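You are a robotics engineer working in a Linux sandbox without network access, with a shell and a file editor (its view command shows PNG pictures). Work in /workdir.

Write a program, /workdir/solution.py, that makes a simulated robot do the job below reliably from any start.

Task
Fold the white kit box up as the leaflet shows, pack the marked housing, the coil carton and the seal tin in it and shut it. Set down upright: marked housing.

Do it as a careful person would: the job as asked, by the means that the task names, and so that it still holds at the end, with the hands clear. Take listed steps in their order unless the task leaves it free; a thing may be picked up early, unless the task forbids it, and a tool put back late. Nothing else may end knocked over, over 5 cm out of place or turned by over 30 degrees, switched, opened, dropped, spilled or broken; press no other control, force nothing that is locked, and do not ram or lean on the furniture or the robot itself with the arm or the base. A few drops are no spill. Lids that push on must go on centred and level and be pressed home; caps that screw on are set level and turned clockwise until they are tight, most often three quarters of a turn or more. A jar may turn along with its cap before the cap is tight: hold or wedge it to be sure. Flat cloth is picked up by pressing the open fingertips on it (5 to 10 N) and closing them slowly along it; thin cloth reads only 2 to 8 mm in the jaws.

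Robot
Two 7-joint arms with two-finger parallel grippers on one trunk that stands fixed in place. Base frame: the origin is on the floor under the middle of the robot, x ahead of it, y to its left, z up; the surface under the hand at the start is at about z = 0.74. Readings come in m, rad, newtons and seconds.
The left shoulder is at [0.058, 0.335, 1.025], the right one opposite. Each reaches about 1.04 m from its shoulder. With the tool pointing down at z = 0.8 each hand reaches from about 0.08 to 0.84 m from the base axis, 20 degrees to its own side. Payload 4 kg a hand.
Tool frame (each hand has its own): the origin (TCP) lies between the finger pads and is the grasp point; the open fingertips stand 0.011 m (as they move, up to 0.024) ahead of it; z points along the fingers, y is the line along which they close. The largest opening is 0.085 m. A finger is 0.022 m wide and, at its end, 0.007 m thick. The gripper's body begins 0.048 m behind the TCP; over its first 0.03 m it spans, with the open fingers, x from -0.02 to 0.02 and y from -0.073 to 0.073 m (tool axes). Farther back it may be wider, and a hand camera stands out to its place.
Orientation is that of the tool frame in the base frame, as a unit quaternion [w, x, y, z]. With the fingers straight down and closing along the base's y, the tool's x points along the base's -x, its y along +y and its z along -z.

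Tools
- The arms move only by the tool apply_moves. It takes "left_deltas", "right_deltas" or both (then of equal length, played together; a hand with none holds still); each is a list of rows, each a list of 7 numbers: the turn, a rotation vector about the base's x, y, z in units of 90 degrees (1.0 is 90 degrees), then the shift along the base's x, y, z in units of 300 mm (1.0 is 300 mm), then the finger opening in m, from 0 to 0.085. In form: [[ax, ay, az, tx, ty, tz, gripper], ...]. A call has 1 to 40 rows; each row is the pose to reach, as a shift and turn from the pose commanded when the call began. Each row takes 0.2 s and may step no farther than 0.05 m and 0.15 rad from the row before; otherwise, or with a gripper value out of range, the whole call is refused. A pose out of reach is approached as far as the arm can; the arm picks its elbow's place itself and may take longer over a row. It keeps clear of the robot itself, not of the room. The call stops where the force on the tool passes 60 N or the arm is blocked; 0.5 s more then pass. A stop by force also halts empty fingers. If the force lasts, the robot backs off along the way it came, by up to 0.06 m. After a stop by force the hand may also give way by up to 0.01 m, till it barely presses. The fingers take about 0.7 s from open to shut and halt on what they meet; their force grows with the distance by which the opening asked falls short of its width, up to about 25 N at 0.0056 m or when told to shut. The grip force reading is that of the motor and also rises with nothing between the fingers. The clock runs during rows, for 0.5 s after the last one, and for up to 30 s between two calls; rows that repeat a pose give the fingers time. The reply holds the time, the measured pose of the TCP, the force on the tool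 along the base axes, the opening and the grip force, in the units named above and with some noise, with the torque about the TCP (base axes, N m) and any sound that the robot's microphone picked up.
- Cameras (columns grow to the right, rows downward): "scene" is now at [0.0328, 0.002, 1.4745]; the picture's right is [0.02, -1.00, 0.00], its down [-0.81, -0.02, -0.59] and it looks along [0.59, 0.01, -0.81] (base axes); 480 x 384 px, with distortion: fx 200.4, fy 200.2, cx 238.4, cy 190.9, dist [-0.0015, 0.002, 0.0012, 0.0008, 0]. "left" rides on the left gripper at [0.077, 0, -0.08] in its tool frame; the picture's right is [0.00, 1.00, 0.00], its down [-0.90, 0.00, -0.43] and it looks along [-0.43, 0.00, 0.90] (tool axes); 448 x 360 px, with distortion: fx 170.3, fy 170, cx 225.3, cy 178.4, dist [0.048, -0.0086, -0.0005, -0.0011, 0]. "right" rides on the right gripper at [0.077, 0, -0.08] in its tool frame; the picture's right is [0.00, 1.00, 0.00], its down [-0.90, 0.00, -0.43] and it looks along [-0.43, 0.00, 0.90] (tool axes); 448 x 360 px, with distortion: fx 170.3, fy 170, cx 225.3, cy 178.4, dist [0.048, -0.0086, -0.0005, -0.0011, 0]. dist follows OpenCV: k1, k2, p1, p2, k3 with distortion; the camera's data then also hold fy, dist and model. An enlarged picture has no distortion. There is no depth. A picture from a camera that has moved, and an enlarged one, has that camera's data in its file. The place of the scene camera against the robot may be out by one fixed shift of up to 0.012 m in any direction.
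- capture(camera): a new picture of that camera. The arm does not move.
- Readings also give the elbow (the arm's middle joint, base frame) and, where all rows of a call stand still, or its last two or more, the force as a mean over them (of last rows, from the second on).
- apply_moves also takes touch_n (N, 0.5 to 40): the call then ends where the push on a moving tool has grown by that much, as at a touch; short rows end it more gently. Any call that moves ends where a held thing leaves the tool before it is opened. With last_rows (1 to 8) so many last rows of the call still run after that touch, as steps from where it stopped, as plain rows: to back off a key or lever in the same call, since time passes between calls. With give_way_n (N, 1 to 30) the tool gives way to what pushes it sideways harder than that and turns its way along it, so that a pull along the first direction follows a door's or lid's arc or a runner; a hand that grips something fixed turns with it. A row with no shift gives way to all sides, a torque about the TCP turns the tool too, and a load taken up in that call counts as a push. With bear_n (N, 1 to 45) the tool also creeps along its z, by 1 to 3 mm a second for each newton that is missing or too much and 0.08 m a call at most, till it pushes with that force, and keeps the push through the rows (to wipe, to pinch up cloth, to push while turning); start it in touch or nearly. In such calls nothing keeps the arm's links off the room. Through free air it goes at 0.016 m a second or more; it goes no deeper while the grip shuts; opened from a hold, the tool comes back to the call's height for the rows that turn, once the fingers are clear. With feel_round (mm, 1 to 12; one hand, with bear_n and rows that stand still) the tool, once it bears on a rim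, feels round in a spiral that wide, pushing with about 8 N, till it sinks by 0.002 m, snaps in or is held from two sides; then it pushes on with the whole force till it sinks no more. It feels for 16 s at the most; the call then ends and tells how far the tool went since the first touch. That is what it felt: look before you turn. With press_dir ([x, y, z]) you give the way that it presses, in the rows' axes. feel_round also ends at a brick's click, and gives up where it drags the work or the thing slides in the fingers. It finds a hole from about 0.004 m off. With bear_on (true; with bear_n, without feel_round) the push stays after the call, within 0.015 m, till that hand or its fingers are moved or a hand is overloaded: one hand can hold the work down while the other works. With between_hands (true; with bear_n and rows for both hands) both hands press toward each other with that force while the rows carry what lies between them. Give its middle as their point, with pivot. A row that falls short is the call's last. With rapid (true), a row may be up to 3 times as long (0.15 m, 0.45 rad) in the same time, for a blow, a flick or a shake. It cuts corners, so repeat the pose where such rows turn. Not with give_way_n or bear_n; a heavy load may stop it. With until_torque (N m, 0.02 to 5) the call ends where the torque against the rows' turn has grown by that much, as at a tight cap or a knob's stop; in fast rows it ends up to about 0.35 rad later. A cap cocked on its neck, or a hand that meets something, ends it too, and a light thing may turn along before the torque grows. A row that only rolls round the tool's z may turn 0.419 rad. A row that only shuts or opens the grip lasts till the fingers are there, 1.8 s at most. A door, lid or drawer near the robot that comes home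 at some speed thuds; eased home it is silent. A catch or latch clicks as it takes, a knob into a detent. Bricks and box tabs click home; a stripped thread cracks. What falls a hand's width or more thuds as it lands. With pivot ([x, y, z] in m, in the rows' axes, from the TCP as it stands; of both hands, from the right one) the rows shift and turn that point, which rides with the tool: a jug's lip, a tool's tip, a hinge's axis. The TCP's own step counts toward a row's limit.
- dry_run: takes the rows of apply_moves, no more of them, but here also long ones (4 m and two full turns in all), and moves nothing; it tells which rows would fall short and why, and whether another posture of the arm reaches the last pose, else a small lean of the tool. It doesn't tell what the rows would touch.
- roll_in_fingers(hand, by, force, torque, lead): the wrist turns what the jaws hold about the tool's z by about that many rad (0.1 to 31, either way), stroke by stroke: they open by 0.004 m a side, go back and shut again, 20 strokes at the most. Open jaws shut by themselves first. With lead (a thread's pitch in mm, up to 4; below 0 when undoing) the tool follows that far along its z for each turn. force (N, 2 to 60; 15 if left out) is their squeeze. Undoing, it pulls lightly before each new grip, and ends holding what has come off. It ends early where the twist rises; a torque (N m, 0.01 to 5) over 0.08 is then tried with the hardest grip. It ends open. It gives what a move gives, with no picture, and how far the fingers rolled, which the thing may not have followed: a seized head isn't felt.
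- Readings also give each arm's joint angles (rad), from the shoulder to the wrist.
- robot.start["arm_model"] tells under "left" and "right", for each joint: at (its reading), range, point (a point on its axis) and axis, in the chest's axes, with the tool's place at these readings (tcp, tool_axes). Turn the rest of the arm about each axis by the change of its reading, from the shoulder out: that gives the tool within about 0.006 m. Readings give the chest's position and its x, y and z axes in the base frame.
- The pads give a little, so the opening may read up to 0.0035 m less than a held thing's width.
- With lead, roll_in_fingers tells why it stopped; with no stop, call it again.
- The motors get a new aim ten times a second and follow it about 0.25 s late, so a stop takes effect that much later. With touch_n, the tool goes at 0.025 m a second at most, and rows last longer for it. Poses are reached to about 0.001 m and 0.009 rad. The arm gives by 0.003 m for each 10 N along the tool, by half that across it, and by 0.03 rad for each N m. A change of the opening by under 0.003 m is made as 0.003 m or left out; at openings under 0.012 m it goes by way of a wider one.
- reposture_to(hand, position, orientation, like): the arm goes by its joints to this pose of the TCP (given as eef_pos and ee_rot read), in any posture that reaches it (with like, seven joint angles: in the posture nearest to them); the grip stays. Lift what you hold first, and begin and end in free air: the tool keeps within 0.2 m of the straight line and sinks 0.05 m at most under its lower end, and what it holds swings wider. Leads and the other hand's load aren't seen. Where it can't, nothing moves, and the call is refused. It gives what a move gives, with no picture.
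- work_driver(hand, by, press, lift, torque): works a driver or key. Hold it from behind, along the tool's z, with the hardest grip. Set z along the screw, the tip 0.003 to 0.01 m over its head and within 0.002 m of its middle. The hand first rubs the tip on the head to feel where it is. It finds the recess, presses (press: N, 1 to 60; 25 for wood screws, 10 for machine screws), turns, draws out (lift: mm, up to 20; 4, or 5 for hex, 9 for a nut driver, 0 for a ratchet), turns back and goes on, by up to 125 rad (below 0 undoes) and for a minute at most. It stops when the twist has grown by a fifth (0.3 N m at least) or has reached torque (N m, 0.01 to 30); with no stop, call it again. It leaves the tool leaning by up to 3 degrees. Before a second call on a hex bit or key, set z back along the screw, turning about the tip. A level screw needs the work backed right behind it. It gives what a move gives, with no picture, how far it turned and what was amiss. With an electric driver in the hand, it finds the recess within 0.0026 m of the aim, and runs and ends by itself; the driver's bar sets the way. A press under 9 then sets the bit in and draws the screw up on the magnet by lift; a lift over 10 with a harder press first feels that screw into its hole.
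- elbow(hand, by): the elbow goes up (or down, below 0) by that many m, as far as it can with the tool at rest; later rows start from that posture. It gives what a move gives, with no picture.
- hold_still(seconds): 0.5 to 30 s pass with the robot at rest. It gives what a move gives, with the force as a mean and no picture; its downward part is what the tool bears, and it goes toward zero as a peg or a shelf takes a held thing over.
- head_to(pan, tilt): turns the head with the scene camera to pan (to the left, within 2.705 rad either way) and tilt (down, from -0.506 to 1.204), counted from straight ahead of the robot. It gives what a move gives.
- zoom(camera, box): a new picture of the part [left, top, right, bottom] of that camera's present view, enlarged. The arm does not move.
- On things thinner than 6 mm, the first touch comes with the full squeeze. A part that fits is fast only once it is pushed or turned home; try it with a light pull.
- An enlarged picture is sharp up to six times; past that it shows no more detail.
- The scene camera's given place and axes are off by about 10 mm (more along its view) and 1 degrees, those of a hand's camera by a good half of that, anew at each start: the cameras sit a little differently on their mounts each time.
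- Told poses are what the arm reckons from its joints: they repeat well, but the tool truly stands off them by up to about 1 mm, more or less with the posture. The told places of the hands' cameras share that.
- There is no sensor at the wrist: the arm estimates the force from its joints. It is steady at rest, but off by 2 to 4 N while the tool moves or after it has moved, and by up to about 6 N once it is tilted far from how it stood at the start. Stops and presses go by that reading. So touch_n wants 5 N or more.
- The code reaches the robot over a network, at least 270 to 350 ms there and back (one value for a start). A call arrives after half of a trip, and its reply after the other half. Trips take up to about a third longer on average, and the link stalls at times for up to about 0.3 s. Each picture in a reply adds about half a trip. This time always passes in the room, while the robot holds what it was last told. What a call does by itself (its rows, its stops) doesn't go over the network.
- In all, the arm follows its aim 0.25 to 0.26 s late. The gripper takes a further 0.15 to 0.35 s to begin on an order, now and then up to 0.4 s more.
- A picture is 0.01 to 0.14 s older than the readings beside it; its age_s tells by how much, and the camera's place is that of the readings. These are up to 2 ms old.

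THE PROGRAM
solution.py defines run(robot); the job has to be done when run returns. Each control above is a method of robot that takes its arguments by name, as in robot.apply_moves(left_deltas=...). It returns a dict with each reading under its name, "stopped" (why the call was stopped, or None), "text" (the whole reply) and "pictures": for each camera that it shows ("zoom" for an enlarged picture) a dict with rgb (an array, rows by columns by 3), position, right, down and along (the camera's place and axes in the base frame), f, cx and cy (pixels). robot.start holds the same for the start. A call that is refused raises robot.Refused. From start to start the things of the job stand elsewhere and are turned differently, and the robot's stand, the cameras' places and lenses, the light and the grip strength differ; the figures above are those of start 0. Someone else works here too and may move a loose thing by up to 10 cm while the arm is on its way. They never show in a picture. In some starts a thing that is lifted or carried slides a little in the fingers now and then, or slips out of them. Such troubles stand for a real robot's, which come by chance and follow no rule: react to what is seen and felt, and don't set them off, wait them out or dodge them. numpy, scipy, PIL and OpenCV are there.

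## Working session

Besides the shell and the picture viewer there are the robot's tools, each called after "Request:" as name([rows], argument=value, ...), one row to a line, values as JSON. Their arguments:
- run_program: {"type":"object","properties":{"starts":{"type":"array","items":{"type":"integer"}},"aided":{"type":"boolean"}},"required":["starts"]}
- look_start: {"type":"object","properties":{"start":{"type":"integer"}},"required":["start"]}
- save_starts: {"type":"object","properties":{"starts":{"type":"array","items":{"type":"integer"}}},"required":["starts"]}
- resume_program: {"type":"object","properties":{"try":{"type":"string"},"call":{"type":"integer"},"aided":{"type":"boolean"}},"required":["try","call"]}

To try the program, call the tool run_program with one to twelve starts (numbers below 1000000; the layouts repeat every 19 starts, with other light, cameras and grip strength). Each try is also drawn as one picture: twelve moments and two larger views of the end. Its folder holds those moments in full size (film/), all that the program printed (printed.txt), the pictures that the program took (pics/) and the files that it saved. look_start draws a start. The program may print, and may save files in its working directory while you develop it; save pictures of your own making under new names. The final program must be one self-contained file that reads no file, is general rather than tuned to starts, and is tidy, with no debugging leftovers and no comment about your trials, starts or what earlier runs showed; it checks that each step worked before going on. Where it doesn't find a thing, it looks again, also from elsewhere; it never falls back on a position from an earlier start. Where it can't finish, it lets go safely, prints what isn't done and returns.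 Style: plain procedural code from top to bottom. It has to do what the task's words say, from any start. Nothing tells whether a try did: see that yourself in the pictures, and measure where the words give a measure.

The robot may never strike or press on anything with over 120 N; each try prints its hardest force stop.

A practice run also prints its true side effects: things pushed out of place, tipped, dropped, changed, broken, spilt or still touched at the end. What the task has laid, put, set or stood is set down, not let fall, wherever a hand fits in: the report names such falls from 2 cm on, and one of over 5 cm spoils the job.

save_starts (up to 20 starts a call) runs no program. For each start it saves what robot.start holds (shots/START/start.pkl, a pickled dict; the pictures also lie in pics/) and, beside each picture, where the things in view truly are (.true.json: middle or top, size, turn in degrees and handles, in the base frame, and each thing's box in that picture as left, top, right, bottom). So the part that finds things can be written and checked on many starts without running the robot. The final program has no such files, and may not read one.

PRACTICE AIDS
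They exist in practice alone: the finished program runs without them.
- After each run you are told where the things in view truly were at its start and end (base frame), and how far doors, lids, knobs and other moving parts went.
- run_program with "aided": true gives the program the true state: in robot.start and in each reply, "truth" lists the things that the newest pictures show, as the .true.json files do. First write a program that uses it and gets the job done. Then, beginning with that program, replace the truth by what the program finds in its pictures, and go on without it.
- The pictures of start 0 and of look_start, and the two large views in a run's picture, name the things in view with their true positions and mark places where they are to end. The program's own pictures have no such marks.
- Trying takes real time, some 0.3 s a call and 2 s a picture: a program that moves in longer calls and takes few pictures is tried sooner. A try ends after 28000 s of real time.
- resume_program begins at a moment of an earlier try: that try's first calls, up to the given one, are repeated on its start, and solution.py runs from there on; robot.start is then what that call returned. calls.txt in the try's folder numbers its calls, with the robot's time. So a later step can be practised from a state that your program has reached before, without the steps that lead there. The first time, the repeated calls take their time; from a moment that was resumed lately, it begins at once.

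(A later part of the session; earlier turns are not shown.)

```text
truly, at the start (base frame, m): white kit box middle [0.388, 0.206, 0.741], turned 20.0 degrees; marked housing middle [0.345, -0.037, 0.756], turned 142.0 degrees; white kit box inside top [0.388, 0.208, 0.743], turned 20.0 degrees; coil carton middle [0.253, 0.061, 0.755], turned -116.0 degrees; seal tin middle [0.575, -0.081, 0.75], turned -62.0 degrees; white kit box right back ear middle [0.457, 0.319, 0.741], turned to 0.0 degrees (shut 90.0, open 0.0); leaflet middle [0.724, 0.228, 0.873], turned -101.0 degrees; white kit box right side middle [0.485, 0.241, 0.741], turned to 0.0 degrees (shut 90.0, open 0.0); white kit box right lid wing middle [0.42, 0.392, 0.741], turned to 0.0 degrees (shut 90.0, open 0.0); white kit box inner wall middle [0.433, 0.081, 0.741], turned to 0.0 degrees (shut 90.0, open 0.0); white kit box left front ear middle [0.32, 0.091, 0.741], turned to -0.0 degrees (shut 90.0, open 0.0); white kit box back wall middle [0.36, 0.284, 0.741], turned to -0.0 degrees (shut 90.0, open 0.0); white kit box right front ear middle [0.514, 0.161, 0.741], turned to -0.0 degrees (shut 90.0, open 0.0); white kit box wall top middle [0.425, 0.104, 0.741], turned to -0.0 degrees (shut 90.0, open 0.0); white kit box lid middle [0.333, 0.358, 0.741], turned to -0.0 degrees (shut 90.0, open 0.0); white kit box front wall middle [0.417, 0.128, 0.741], turned to -0.0 degrees (shut 90.0, open 0.0)
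truly, at the end (base frame, m): white kit box middle [0.432, 0.233, 0.741], turned 1.0 degrees; white kit box inside top [0.432, 0.235, 0.743], turned 1.0 degrees; seal tin middle [0.472, 0.241, 0.753], turned -75.0 degrees; red air hose middle [0.41, -0.335, 0.743]; red plug middle [0.291, -0.365, 0.747], turned -90.0 degrees; yellow plug middle [0.291, -0.425, 0.747], turned -90.0 degrees; red plug middle [0.291, -0.305, 0.747], turned -90.0 degrees; white kit box back wall middle [0.431, 0.296, 0.763], turned to 87.1 degrees (shut 90.0, open 0.0); white kit box left back ear middle [0.374, 0.29, 0.763], turned to 89.3 degrees (shut 90.0, open 0.0); white kit box right back ear middle [0.488, 0.293, 0.763], turned to 89.3 degrees (shut 90.0, open 0.0); white kit box lid middle [0.432, 0.24, 0.784], turned to 93.3 degrees (shut 90.0, open 0.0); white kit box left lid wing middle [0.356, 0.236, 0.768], turned to 92.6 degrees (shut 90.0, open 0.0); white kit box left side middle [0.35, 0.231, 0.763], turned to 89.5 degrees (shut 90.0, open 0.0); white kit box right lid wing middle [0.508, 0.239, 0.768], turned to 92.6 degrees (shut 90.0, open 0.0); white kit box right side middle [0.514, 0.235, 0.763], turned to 89.5 degrees (shut 90.0, open 0.0); white kit box wall top middle [0.433, 0.175, 0.784], turned to 92.0 degrees (shut 90.0, open 0.0)
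truly, parts that move: white kit box right back ear turns from 90 (shut) to 0 (open) degrees: 0 at the start, -5.9 to 153.8 on the way, 89.3 at the end; white kit box right side turns from 90 (shut) to 0 (open) degrees: 0 at the start, 0 to 137.2 on the way, 89.5 at the end; white kit box right lid wing turns from 90 (shut) to 0 (open) degrees: 0 at the start, 0 to 158.6 on the way, 92.6 at the end; white kit box inner wall turns from 90 (shut) to 0 (open) degrees: 0 at the start, 0 to 122.5 on the way, 87.1 at the end; white kit box left front ear turns from 90 (shut) to 0 (open) degrees: -0 at the start, -3.7 to 155.9 on the way, 89.5 at the end; white kit box back wall turns from 90 (shut) to 0 (open) degrees: -0 at the start, -0.3 to 90.6 on the way, 87.1 at the end; white kit box right front ear turns from 90 (shut) to 0 (open) degrees: -0 at the start, -6 to 154.5 on the way, 89.5 at the end; white kit box wall top turns from 90 (shut) to 0 (open) degrees: -0 at the start, -0 to 94.4 on the way, 92 at the end
The box is folded, packed and shut.

start 3010: the program ran to its end; ended at 714 s after 302 calls; force stops 0; side effects: none; picture: runs/083_start3010/film.png
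truly, at the start (base frame, m): white kit box middle [0.376, 0.166, 0.741], turned 175.0 degrees; marked housing middle [0.296, -0.182, 0.756], turned -79.0 degrees; white kit box inside top [0.376, 0.164, 0.743], turned 175.0 degrees; coil carton middle [0.518, -0.124, 0.755], turned -56.0 degrees; seal tin middle [0.439, -0.143, 0.75], turned -28.0 degrees; leaflet middle [0.696, 0.18, 0.873], turned -103.0 degrees; white kit box left front ear middle [0.486, 0.243, 0.741], turned to -0.0 degrees (shut 90.0, open 0.0); white kit box left side middle [0.479, 0.158, 0.741], turned to 0.0 degrees (shut 90.0, open 0.0); white kit box left lid wing middle [0.455, -0.005, 0.741], turned to 0.0 degrees (shut 90.0, open 0.0); white kit box lid flap middle [0.357, -0.068, 0.741], turned to 0.0 degrees (shut 90.0, open 0.0); white kit box front wall middle [0.383, 0.249, 0.741], turned to -0.0 degrees (shut 90.0, open 0.0); white kit box wall top middle [0.385, 0.274, 0.741], turned to -0.0 degrees (shut 90.0, open 0.0); white kit box left back ear middle [0.472, 0.075, 0.741], turned to 0.0 degrees (shut 90.0, open 0.0); white kit box inner wall middle [0.387, 0.298, 0.741], turned to 0.0 degrees (shut 90.0, open 0.0); white kit box lid middle [0.363, 0.005, 0.741], turned to -0.0 degrees (shut 90.0, open 0.0); white kit box back wall middle [0.369, 0.083, 0.741], turned to -0.0 degrees (shut 90.0, open 0.0)
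truly, at the end (base frame, m): white kit box middle [0.392, 0.144, 0.741], turned 0.0 degrees; marked housing middle [0.386, 0.149, 0.759], turned -90.0 degrees; white kit box inside top [0.392, 0.146, 0.743], turned 0.0 degrees; coil carton middle [0.347, 0.148, 0.758], turned -90.0 degrees; seal tin middle [0.433, 0.15, 0.753], turned -43.0 degrees; red air hose middle [0.41, -0.385, 0.743]; red plug middle [0.291, -0.355, 0.747], turned -90.0 degrees; red plug middle [0.291, -0.415, 0.747], turned -90.0 degrees; yellow plug middle [0.291, -0.475, 0.747], turned -90.0 degrees; white kit box back wall middle [0.392, 0.207, 0.763], turned to 87.0 degrees (shut 90.0, open 0.0); white kit box right back ear middle [0.449, 0.203, 0.763], turned to 89.3 degrees (shut 90.0, open 0.0); white kit box left back ear middle [0.334, 0.202, 0.763], turned to 89.3 degrees (shut 90.0, open 0.0); white kit box lid middle [0.392, 0.151, 0.785], turned to 92.8 degrees (shut 90.0, open 0.0); white kit box right lid wing middle [0.468, 0.149, 0.769], turned to 92.7 degrees (shut 90.0, open 0.0); white kit box left lid wing middle [0.316, 0.148, 0.769], turned to 94.0 degrees (shut 90.0, open 0.0); white kit box right side middle [0.474, 0.145, 0.763], turned to 89.6 degrees (shut 90.0, open 0.0)
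truly, parts that move: white kit box left front ear turns from 90 (shut) to 0 (open) degrees: -0 at the start, -4.9 to 154.3 on the way, 89.5 at the end; white kit box left side turns from 90 (shut) to 0 (open) degrees: 0 at the start, -0.1 to 136.7 on the way, 89.6 at the end; white kit box left lid wing turns from 90 (shut) to 0 (open) degrees: 0 at the start, 0 to 160.2 on the way, 94 at the end; white kit box lid flap turns from 90 (shut) to 0 (open) degrees: 0 at the start, 0 to 105.3 on the way, 86.6 at the end; white kit box front wall turns from 90 (shut) to 0 (open) degrees: -0 at the start, -0 to 91.7 on the way, 89.3 at the end; white kit box wall top turns from 90 (shut) to 0 (open) degrees: -0 at the start, -0 to 95.2 on the way, 93 at the end; white kit box left back ear turns from 90 (shut) to 0 (open) degrees: 0 at the start, -4.9 to 152.8 on the way, 89.3 at the end; white kit box inner wall turns from 90 (shut) to 0 (open) degrees: 0 at the start, 0 to 121.7 on the way, 86 at the end
The box is folded, packed and shut.

start 3011: the program ran to its end; ended at 719 s after 319 calls; force stops 0; side effects: none; picture: runs/083_start3011/film.png
truly, at the start (base frame, m): white kit box middle [0.458, 0.259, 0.741], turned -13.0 degrees; marked housing middle [0.495, -0.148, 0.756], turned -162.0 degrees; white kit box inside top [0.458, 0.261, 0.743], turned -13.0 degrees; coil carton middle [0.524, -0.039, 0.755], turned 77.0 degrees; seal tin middle [0.377, 0.044, 0.75], turned -128.0 degrees; white kit box back wall middle [0.476, 0.34, 0.741], turned to -0.0 degrees (shut 90.0, open 0.0); white kit box left back ear middle [0.376, 0.363, 0.741], turned to 0.0 degrees (shut 90.0, open 0.0); white kit box left side middle [0.357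, 0.282, 0.741], turned to 0.0 degrees (shut 90.0, open 0.0); white kit box lid middle [0.494, 0.416, 0.741], turned to -0.0 degrees (shut 90.0, open 0.0); white kit box left lid wing middle [0.404, 0.44, 0.741], turned to 0.0 degrees (shut 90.0, open 0.0); white kit box right back ear middle [0.576, 0.317, 0.741], turned to 0.0 degrees (shut 90.0, open 0.0); white kit box front wall middle [0.439, 0.178, 0.741], turned to -0.0 degrees (shut 90.0, open 0.0); white kit box right side middle [0.558, 0.236, 0.741], turned to 0.0 degrees (shut 90.0, open 0.0); white kit box left front ear middle [0.338, 0.199, 0.741], turned to -0.0 degrees (shut 90.0, open 0.0); white kit box right lid wing middle [0.585, 0.398, 0.741], turned to 0.0 degrees (shut 90.0, open 0.0); white kit box wall top middle [0.434, 0.154, 0.741], turned to -0.0 degrees (shut 90.0, open 0.0)
truly, at the end (base frame, m): white kit box middle [0.466, 0.261, 0.741], turned -4.0 degrees; marked housing middle [0.461, 0.266, 0.759], turned -94.0 degrees; white kit box inside top [0.466, 0.263, 0.743], turned -4.0 degrees; coil carton middle [0.42, 0.271, 0.758], turned 86.0 degrees; seal tin middle [0.505, 0.265, 0.753], turned -169.0 degrees; red plug middle [0.341, -0.365, 0.747], turned -90.0 degrees; yellow plug middle [0.341, -0.425, 0.747], turned -90.0 degrees; red air hose middle [0.46, -0.335, 0.743]; white kit box left back ear middle [0.413, 0.323, 0.763], turned to 89.3 degrees (shut 90.0, open 0.0); red plug middle [0.341, -0.305, 0.747], turned -90.0 degrees; white kit box back wall middle [0.47, 0.324, 0.763], turned to 87.1 degrees (shut 90.0, open 0.0); white kit box lid middle [0.467, 0.268, 0.784], turned to 93.4 degrees (shut 90.0, open 0.0); white kit box left lid wing middle [0.39,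 0.271, 0.768], turned to 92.0 degrees (shut 90.0, open 0.0); white kit box left side middle [0.385, 0.266, 0.763], turned to 89.5 degrees (shut 90.0, open 0.0); white kit box right back ear middle [0.527, 0.316, 0.763], turned to 89.3 degrees (shut 90.0, open 0.0); white kit box right lid wing middle [0.542, 0.261, 0.768], turned to 92.9 degrees (shut 90.0, open 0.0)
truly, parts that move: white kit box back wall turns from 90 (shut) to 0 (open) degrees: -0 at the start, -0.3 to 90.6 on the way, 87.1 at the end; white kit box left back ear turns from 90 (shut) to 0 (open) degrees: 0 at the start, -8 to 154.2 on the way, 89.3 at the end; white kit box left side turns from 90 (shut) to 0 (open) degrees: 0 at the start, 0 to 138.2 on the way, 89.5 at the end; white kit box lid turns from 90 (shut) to 0 (open) degrees: -0 at the start, -0.2 to 93.4 on the way, 93.4 at the end; white kit box left lid wing turns from 90 (shut) to 0 (open) degrees: 0 at the start, 0 to 157.2 on the way, 92 at the end; white kit box right back ear turns from 90 (shut) to 0 (open) degrees: 0 at the start, -3.7 to 155.9 on the way, 89.3 at the end; white kit box front wall turns from 90 (shut) to 0 (open) degrees: -0 at the start, -0 to 92 on the way, 89.3 at the end; white kit box right side turns from 90 (shut) to 0 (open) degrees: 0 at the start, 0 to 136.2 on the way, 89.5 at the end
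Could not pack the marked housing: the fingers come down on something.
The box is folded, packed and shut.
```

```bash
cd /workdir && cat dev/zs.py; python3 - <<'E'
import glob
from PIL import Image, ImageDraw
ds=sorted(glob.glob('runs/083_start*'), key=lambda d:int(d.split('start')[1]))
W,H=300,240
sheet=Image.new('RGB',(6*W,4*H))
for i,d in enumerate(ds):
    z=sorted(glob.glob(d+'/pics/*zoom*.png'))
    for k,f in enumerate((z[-4],z[-1])):
        im=Image.open(f).convert('RGB').resize((W,H)); ImageDraw.Draw(im).text((4,4),d.split('start')[1],fill=(255,255,0))
        sheet.paste(im,((i%3*2+k)*W,i//3*H))
sheet.save('/tmp/ends.png')
E
```

```text
import glob,cv2,numpy as np,os,sys
run,lo,hi=sys.argv[1],int(sys.argv[2]),int(sys.argv[3]); cols=int(sys.argv[4]) if len(sys.argv)>4 else 4
fs=[f for f in sorted(glob.glob(f'runs/{run}/pics/*_zoom.png')) if lo<=int(os.path.basename(f)[:3])<=hi]
w=1280//cols
ims=[]
for f in fs:
    im=cv2.resize(cv2.imread(f),(w,w*4//5),interpolation=cv2.INTER_AREA); cv2.putText(im,os.path.basename(f)[:3],(4,18),0,0.6,(0,255,255),2); ims.append(im)
while len(ims)%cols: ims.append(np.zeros_like(ims[0]))
cv2.imwrite('/tmp/zs.png',np.vstack([np.hstack(ims[i:i+cols]) for i in range(0,len(ims),cols)])); print(len(fs))
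```

View /tmp/ends.png

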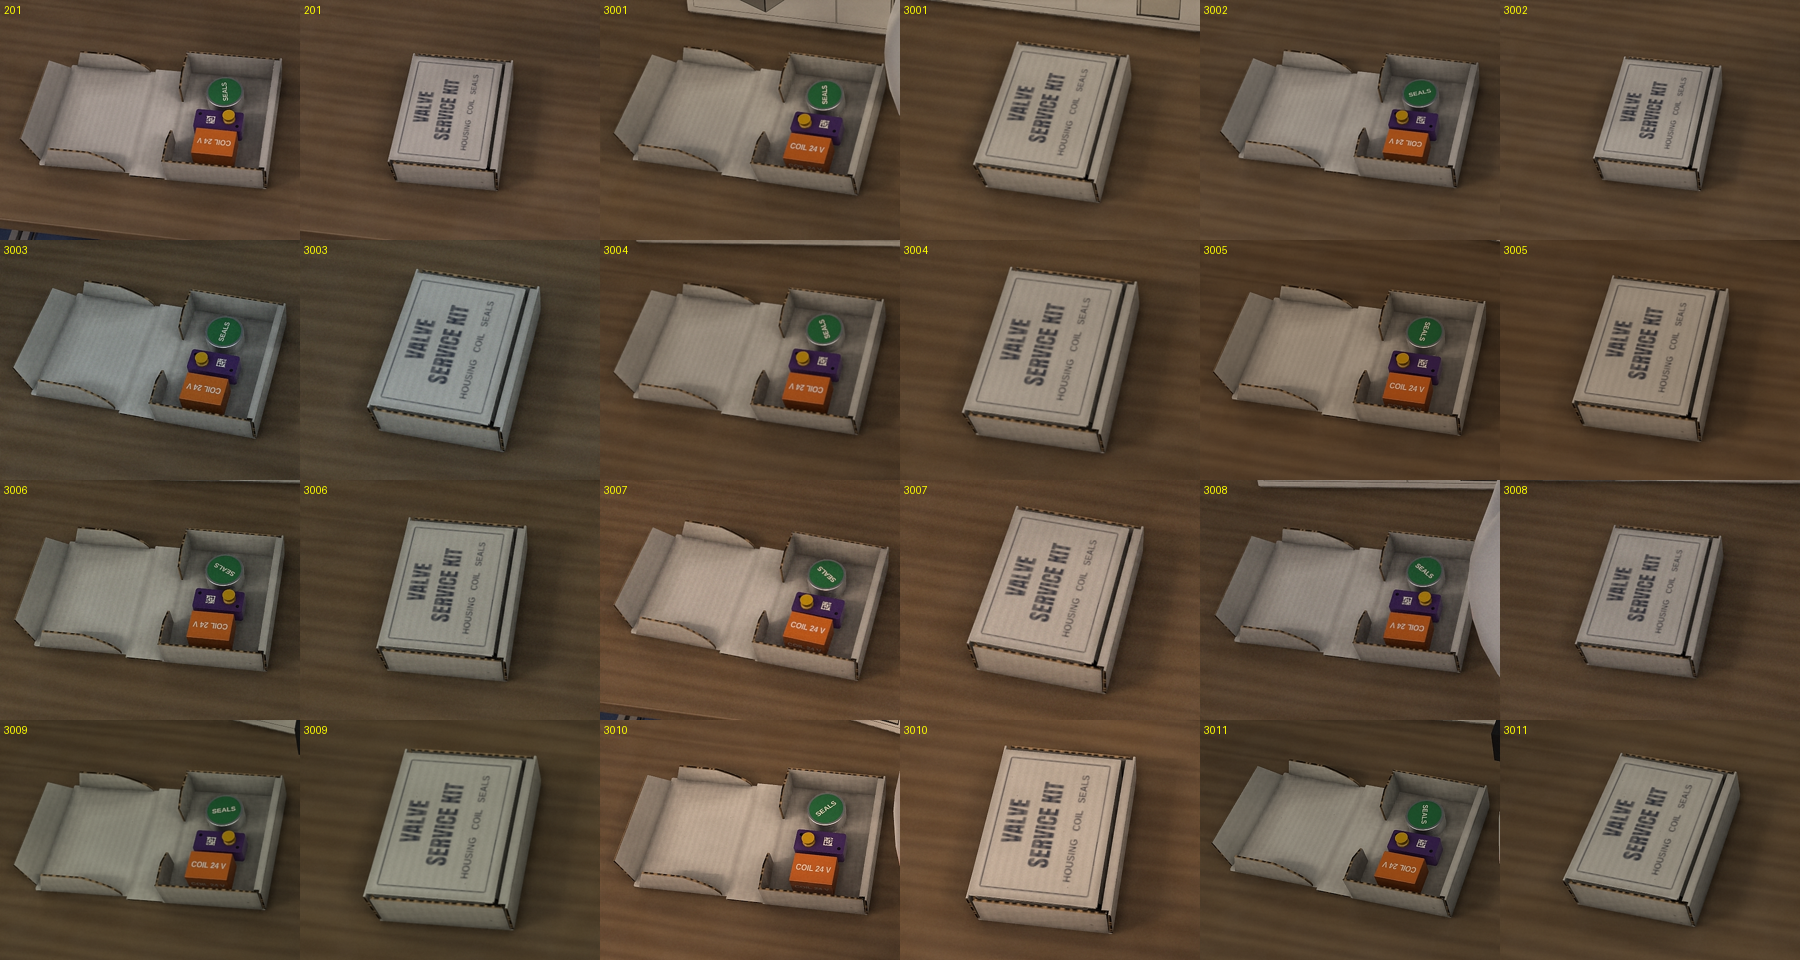

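```bash
cd /workdir && for s in 3008 3011; do ls runs/083_start$s/pics | grep zoom | grep png | cut -c1-3 | tail -32 | tr '\n' ' '; echo; done; sed -n '/^def pick_up/,/^def pack/p' dev/p5_pack.py
```

```text
202 209 215 219 221 223 231 236 238 239 240 242 244 252 253 254 256 258 261 263 270 277 278 279 281 288 295 296 299 303 315 336 
229 230 231 233 235 237 239 251 253 257 264 269 272 273 274 276 278 290 292 294 301 308 309 310 312 319 326 327 330 334 346 366 
def pick_up(name, view):
    """Takes an item with the right hand and lifts it. From here until it is set down well, it counts as upset."""
    upset = name in S['upset']
    S['upset'].add(name)
    circles, middle = obstacles(view, name), spot(view, name)
    middle = find_item(name) if middle is None else middle
    floor, play = (CARD, 10) if in_box(middle) else (0, 18)
    yaw = azimuth(middle) - 12
    for _ in range(4):
        before, seen_from = middle, yaw
        middle, turn = sight(name, middle, yaw, floor, upset)
        width, line = best_grip(name, middle, turn, circles)
        yaw = easy_yaw(middle, heading(line) - 90)
        if upset or np.linalg.norm(middle[:2] - before[:2]) < 6 and abs(yaw - seen_from) < 10:
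            break
    # The hand can lean far only with its camera on top, so a tumbled item's top should point to the camera's side.
    x, y, z = down(yaw).inv().apply(turn.apply([0, 0, 1]))
    slant = heading((abs(y) - z, x))
    if slant < -25 and yaw > -85:
        yaw, slant = yaw - 180, -slant
    points = turn.apply(shape_of(name))
    depth = -points[:, 2].min()
    height = max(floor, middle[2] - depth - S['table']) + max(GRIP_HEIGHT[name], depth - 10)
    log('  plan', width, 'yaw %.0f slant %.0f height %.0f' % (yaw, slant, height))

    def at(z, gap):
        return over(middle, yaw, height + z, gap, 10 * (name == 'seal tin' and is_level(turn)))

    hover(middle, yaw, max(75, height + 60))
    move(right=[at(57, width + play)] + [at(44, width + play)] * 2)
    if move(right=at(0, width + play), touch=9):
        S['felt'] += [(x, y, 0) for x, y in finger_places(middle, width, line)]
        if in_box(middle):
            draw_out(name, middle, middle[2] + depth - S['table'])
        raise Snag('the fingers come down on something')
    move(right=[at(0, width - 12)] * 6); item_log('grip', name)
    S['held'] = {'name': name, 'width': width, 'yaw': yaw, 'level': is_level(turn), 'slant': slant, 'from': (middle, S['right'][1]),
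                 'shape': S['right'][1].inv().apply(points + (0, 0, depth - max(GRIP_HEIGHT[name], depth - 10)))}
    check_grip()
    move(step=15, right=holding(middle, S['right'][1], CARRY)); item_log('lift', name)
    check_grip()


def set_down(at, turn):
    """Carries the held item to a place, lowers it until it stands and lets go."""
    name = S['held']['name']
    move(step=25, right=holding(at, turn, CARRY)); item_log('carried', name)
    check_grip()
    touched = move(right=holding(at, turn, -15), touch=6); item_log('down', name)
    check_grip()
    if not touched or S['right'][0][2] - holding(at, turn, 0)[0][2] > 17:
        raise Snag('the %s does not come to stand' % name)
    move(right=[(*S['right'][:2], S['held']['width'] + 6)] * 5)
    S['held'] = None
    move(step=15, right=raised('right', 75)); item_log('released', name)


def free_place(view, near, back):
    """A place on the table that is free in a view and out of the work's way, for a hand whose body leans a given way."""
    hue = from_above(view, cv2.GaussianBlur(view['image'], (0, 0), 1)) / view['wood']
    bare = (hue.max(2) < 1.17 * hue.min(2)) & (hue[..., 1] < 1.5) & (from_above(view, view['clear']) > 0.5)
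    to_work = np.min([np.linalg.norm(GRID - point[:2], axis=2) for point in to_base(working_room())], 0)
    room = np.minimum(distances(~bare), to_work)
    room = np.minimum(room, room_at(room, GRID + 110 * back))
    reach = np.linalg.norm(GRID + WRIST * back - SHOULDER['right'][:2], axis=2)
    cost = np.linalg.norm(GRID - near, axis=2) + 20 * np.maximum(0, 70 - room) + 20 * np.maximum(0, np.abs(reach - 480) - 180)
    return GRID[np.unravel_index(cost.argmin(), cost.shape)]


def put_aside(view):
    """Sets the held item down in the open. A tumbled one is turned toward upright, so that it settles on its next face."""
    held = S['held']
    lean = 0 if held['level'] else np.clip(held['slant'], -25, 55)
    free = free_place(view, tips('right')[:2], cs(lean)[1] * vec(*cs(TIPPING_YAW))); log('  clearing', held['name'], free, lean)
    if held['level']:
        set_down(free, about_z(min(0, azimuth(free) - 10 - held['yaw'])) * S['right'][1])
        S['upset'].remove(held['name'])
    else:
        move(right=holding(held['from'][0], about_z((TIPPING_YAW - held['yaw']) / 2) * S['right'][1], CARRY))
        set_down(free, down(TIPPING_YAW, lean, TIPPING_YAW))
    park()


def clear_room():
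    """Moves items that lie where the fingers will work."""
    for name, size in ITEMS.items():
        view = table_view()
        at = spot(view, name)
        if at is not None and np.linalg.norm(to_base(working_room())[:, :2] - at, axis=1).min() < size[0] / 2:
            park()
            view = table_view()
            pick_up(name, view)
            put_aside(view)


def upright(view):
    """Does the housing show its yellow cap on its top?"""
    body = cv2.morphologyEx(item_colour(view, 'marked housing'), cv2.MORPH_OPEN, np.ones((5, 5)))
    if not body.any():
        return False
    body = cv2.fillConvexPoly(body, cv2.convexHull(cv2.findNonZero(body)), 1); log('  cap', (cap_colour(view) * body).sum() / body.sum())
    return (cap_colour(view) * body).sum() > 0.05 * body.sum()


def pack(name):
```

```bash
cd /workdir && python3 dev/zs.py 083_start3008 244 278 4 && cp /tmp/zs.png /tmp/z3008.png && python3 dev/zs.py 083_start3011 228 280 5 && cp /tmp/zs.png /tmp/z3011.png
```

```text
11
17
```

View /tmp/z3008.png

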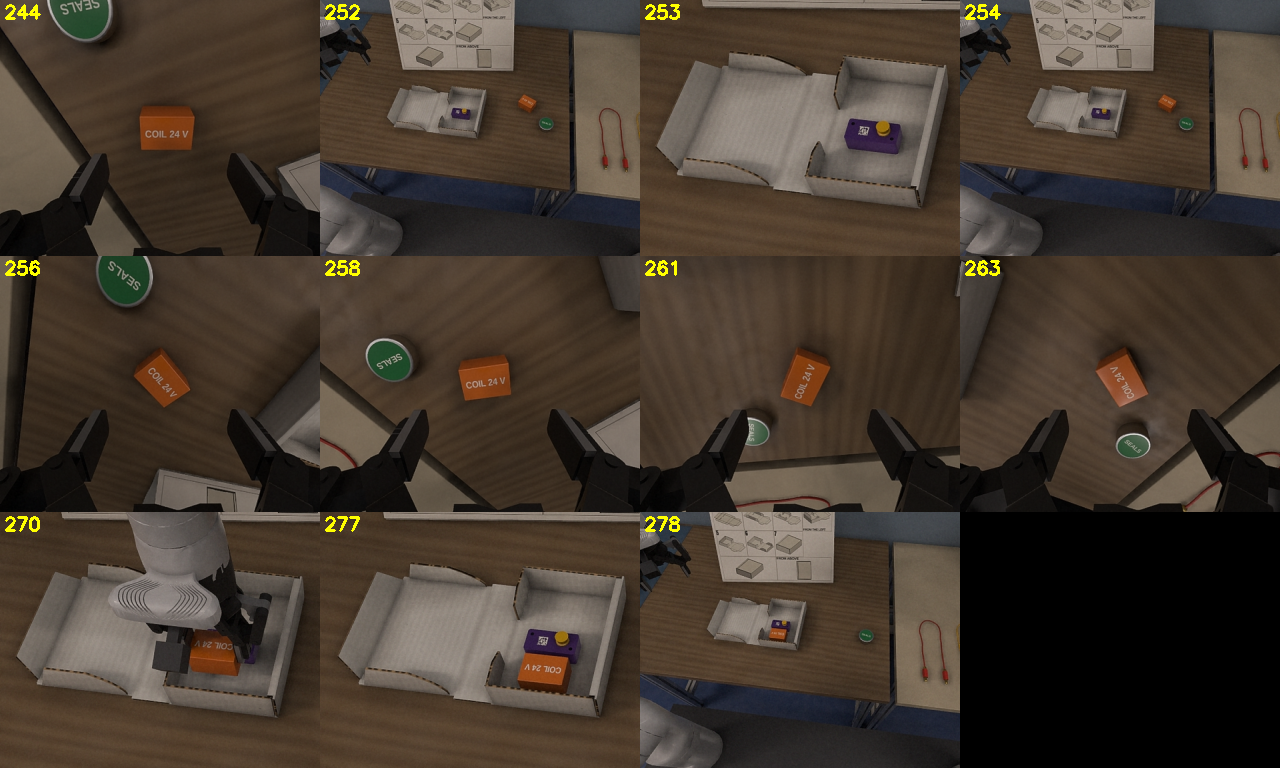

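View /tmp/z3011.png

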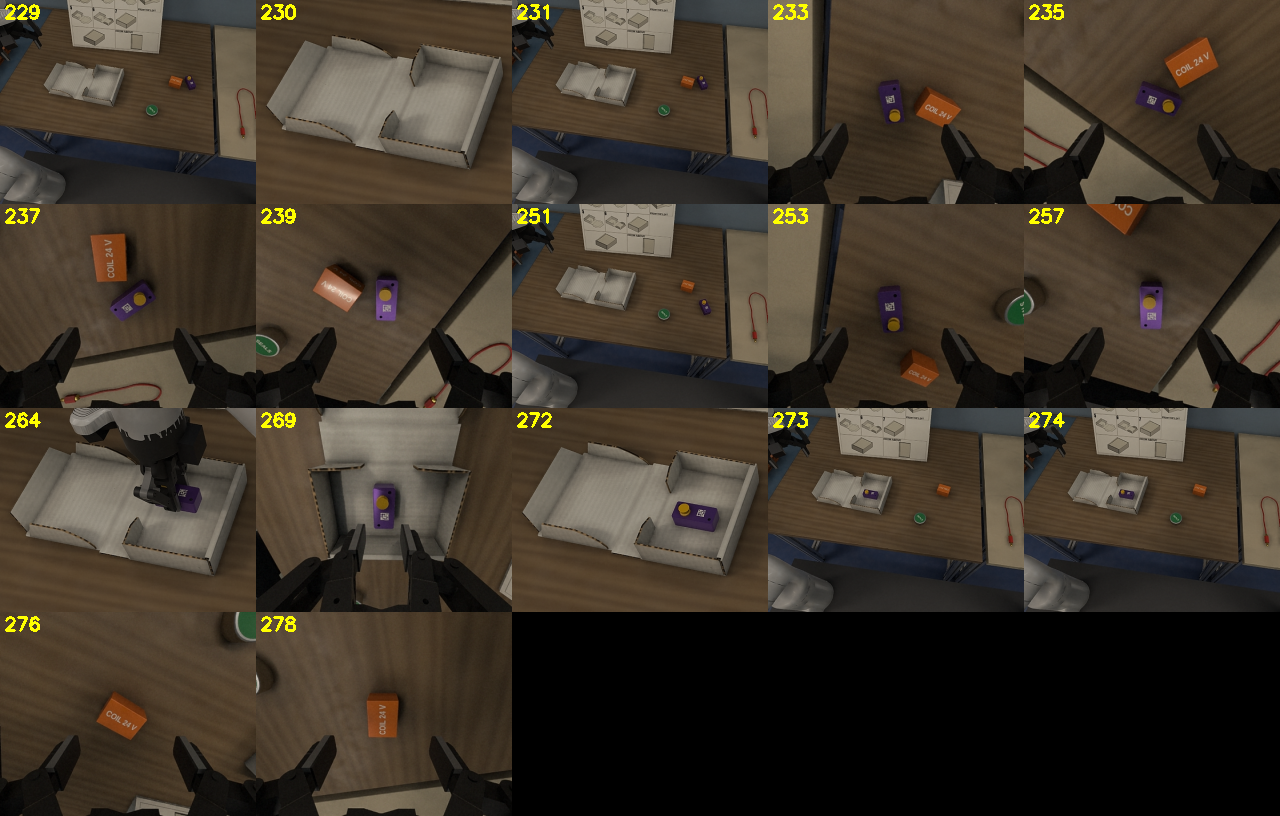

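```bash
cd /workdir && python3 dev/zs.py 083_start3011 205 231 4; awk '$1>=243 && $1<=252' runs/083_start3008/calls.txt; awk '$1>=215 && $1<=229' runs/083_start3011/calls.txt
```

```text
8
243 544.2 s apply_moves
244 546.2 s apply_moves
245 548.1 s apply_moves
246 552.0 s apply_moves
247 552.4 s zoom
248 553.7 s apply_moves
249 557.0 s apply_moves
250 559.2 s apply_moves
251 561.0 s apply_moves
252 566.5 s apply_moves
215 498.3 s apply_moves
216 498.6 s zoom
217 500.3 s apply_moves
218 502.1 s apply_moves
219 504.8 s apply_moves
220 506.8 s apply_moves
221 508.4 s apply_moves
222 512.5 s apply_moves
223 512.8 s zoom
224 514.1 s apply_moves
225 517.3 s apply_moves
226 519.5 s apply_moves
227 521.4 s apply_moves
228 521.7 s zoom
229 527.1 s apply_moves
```

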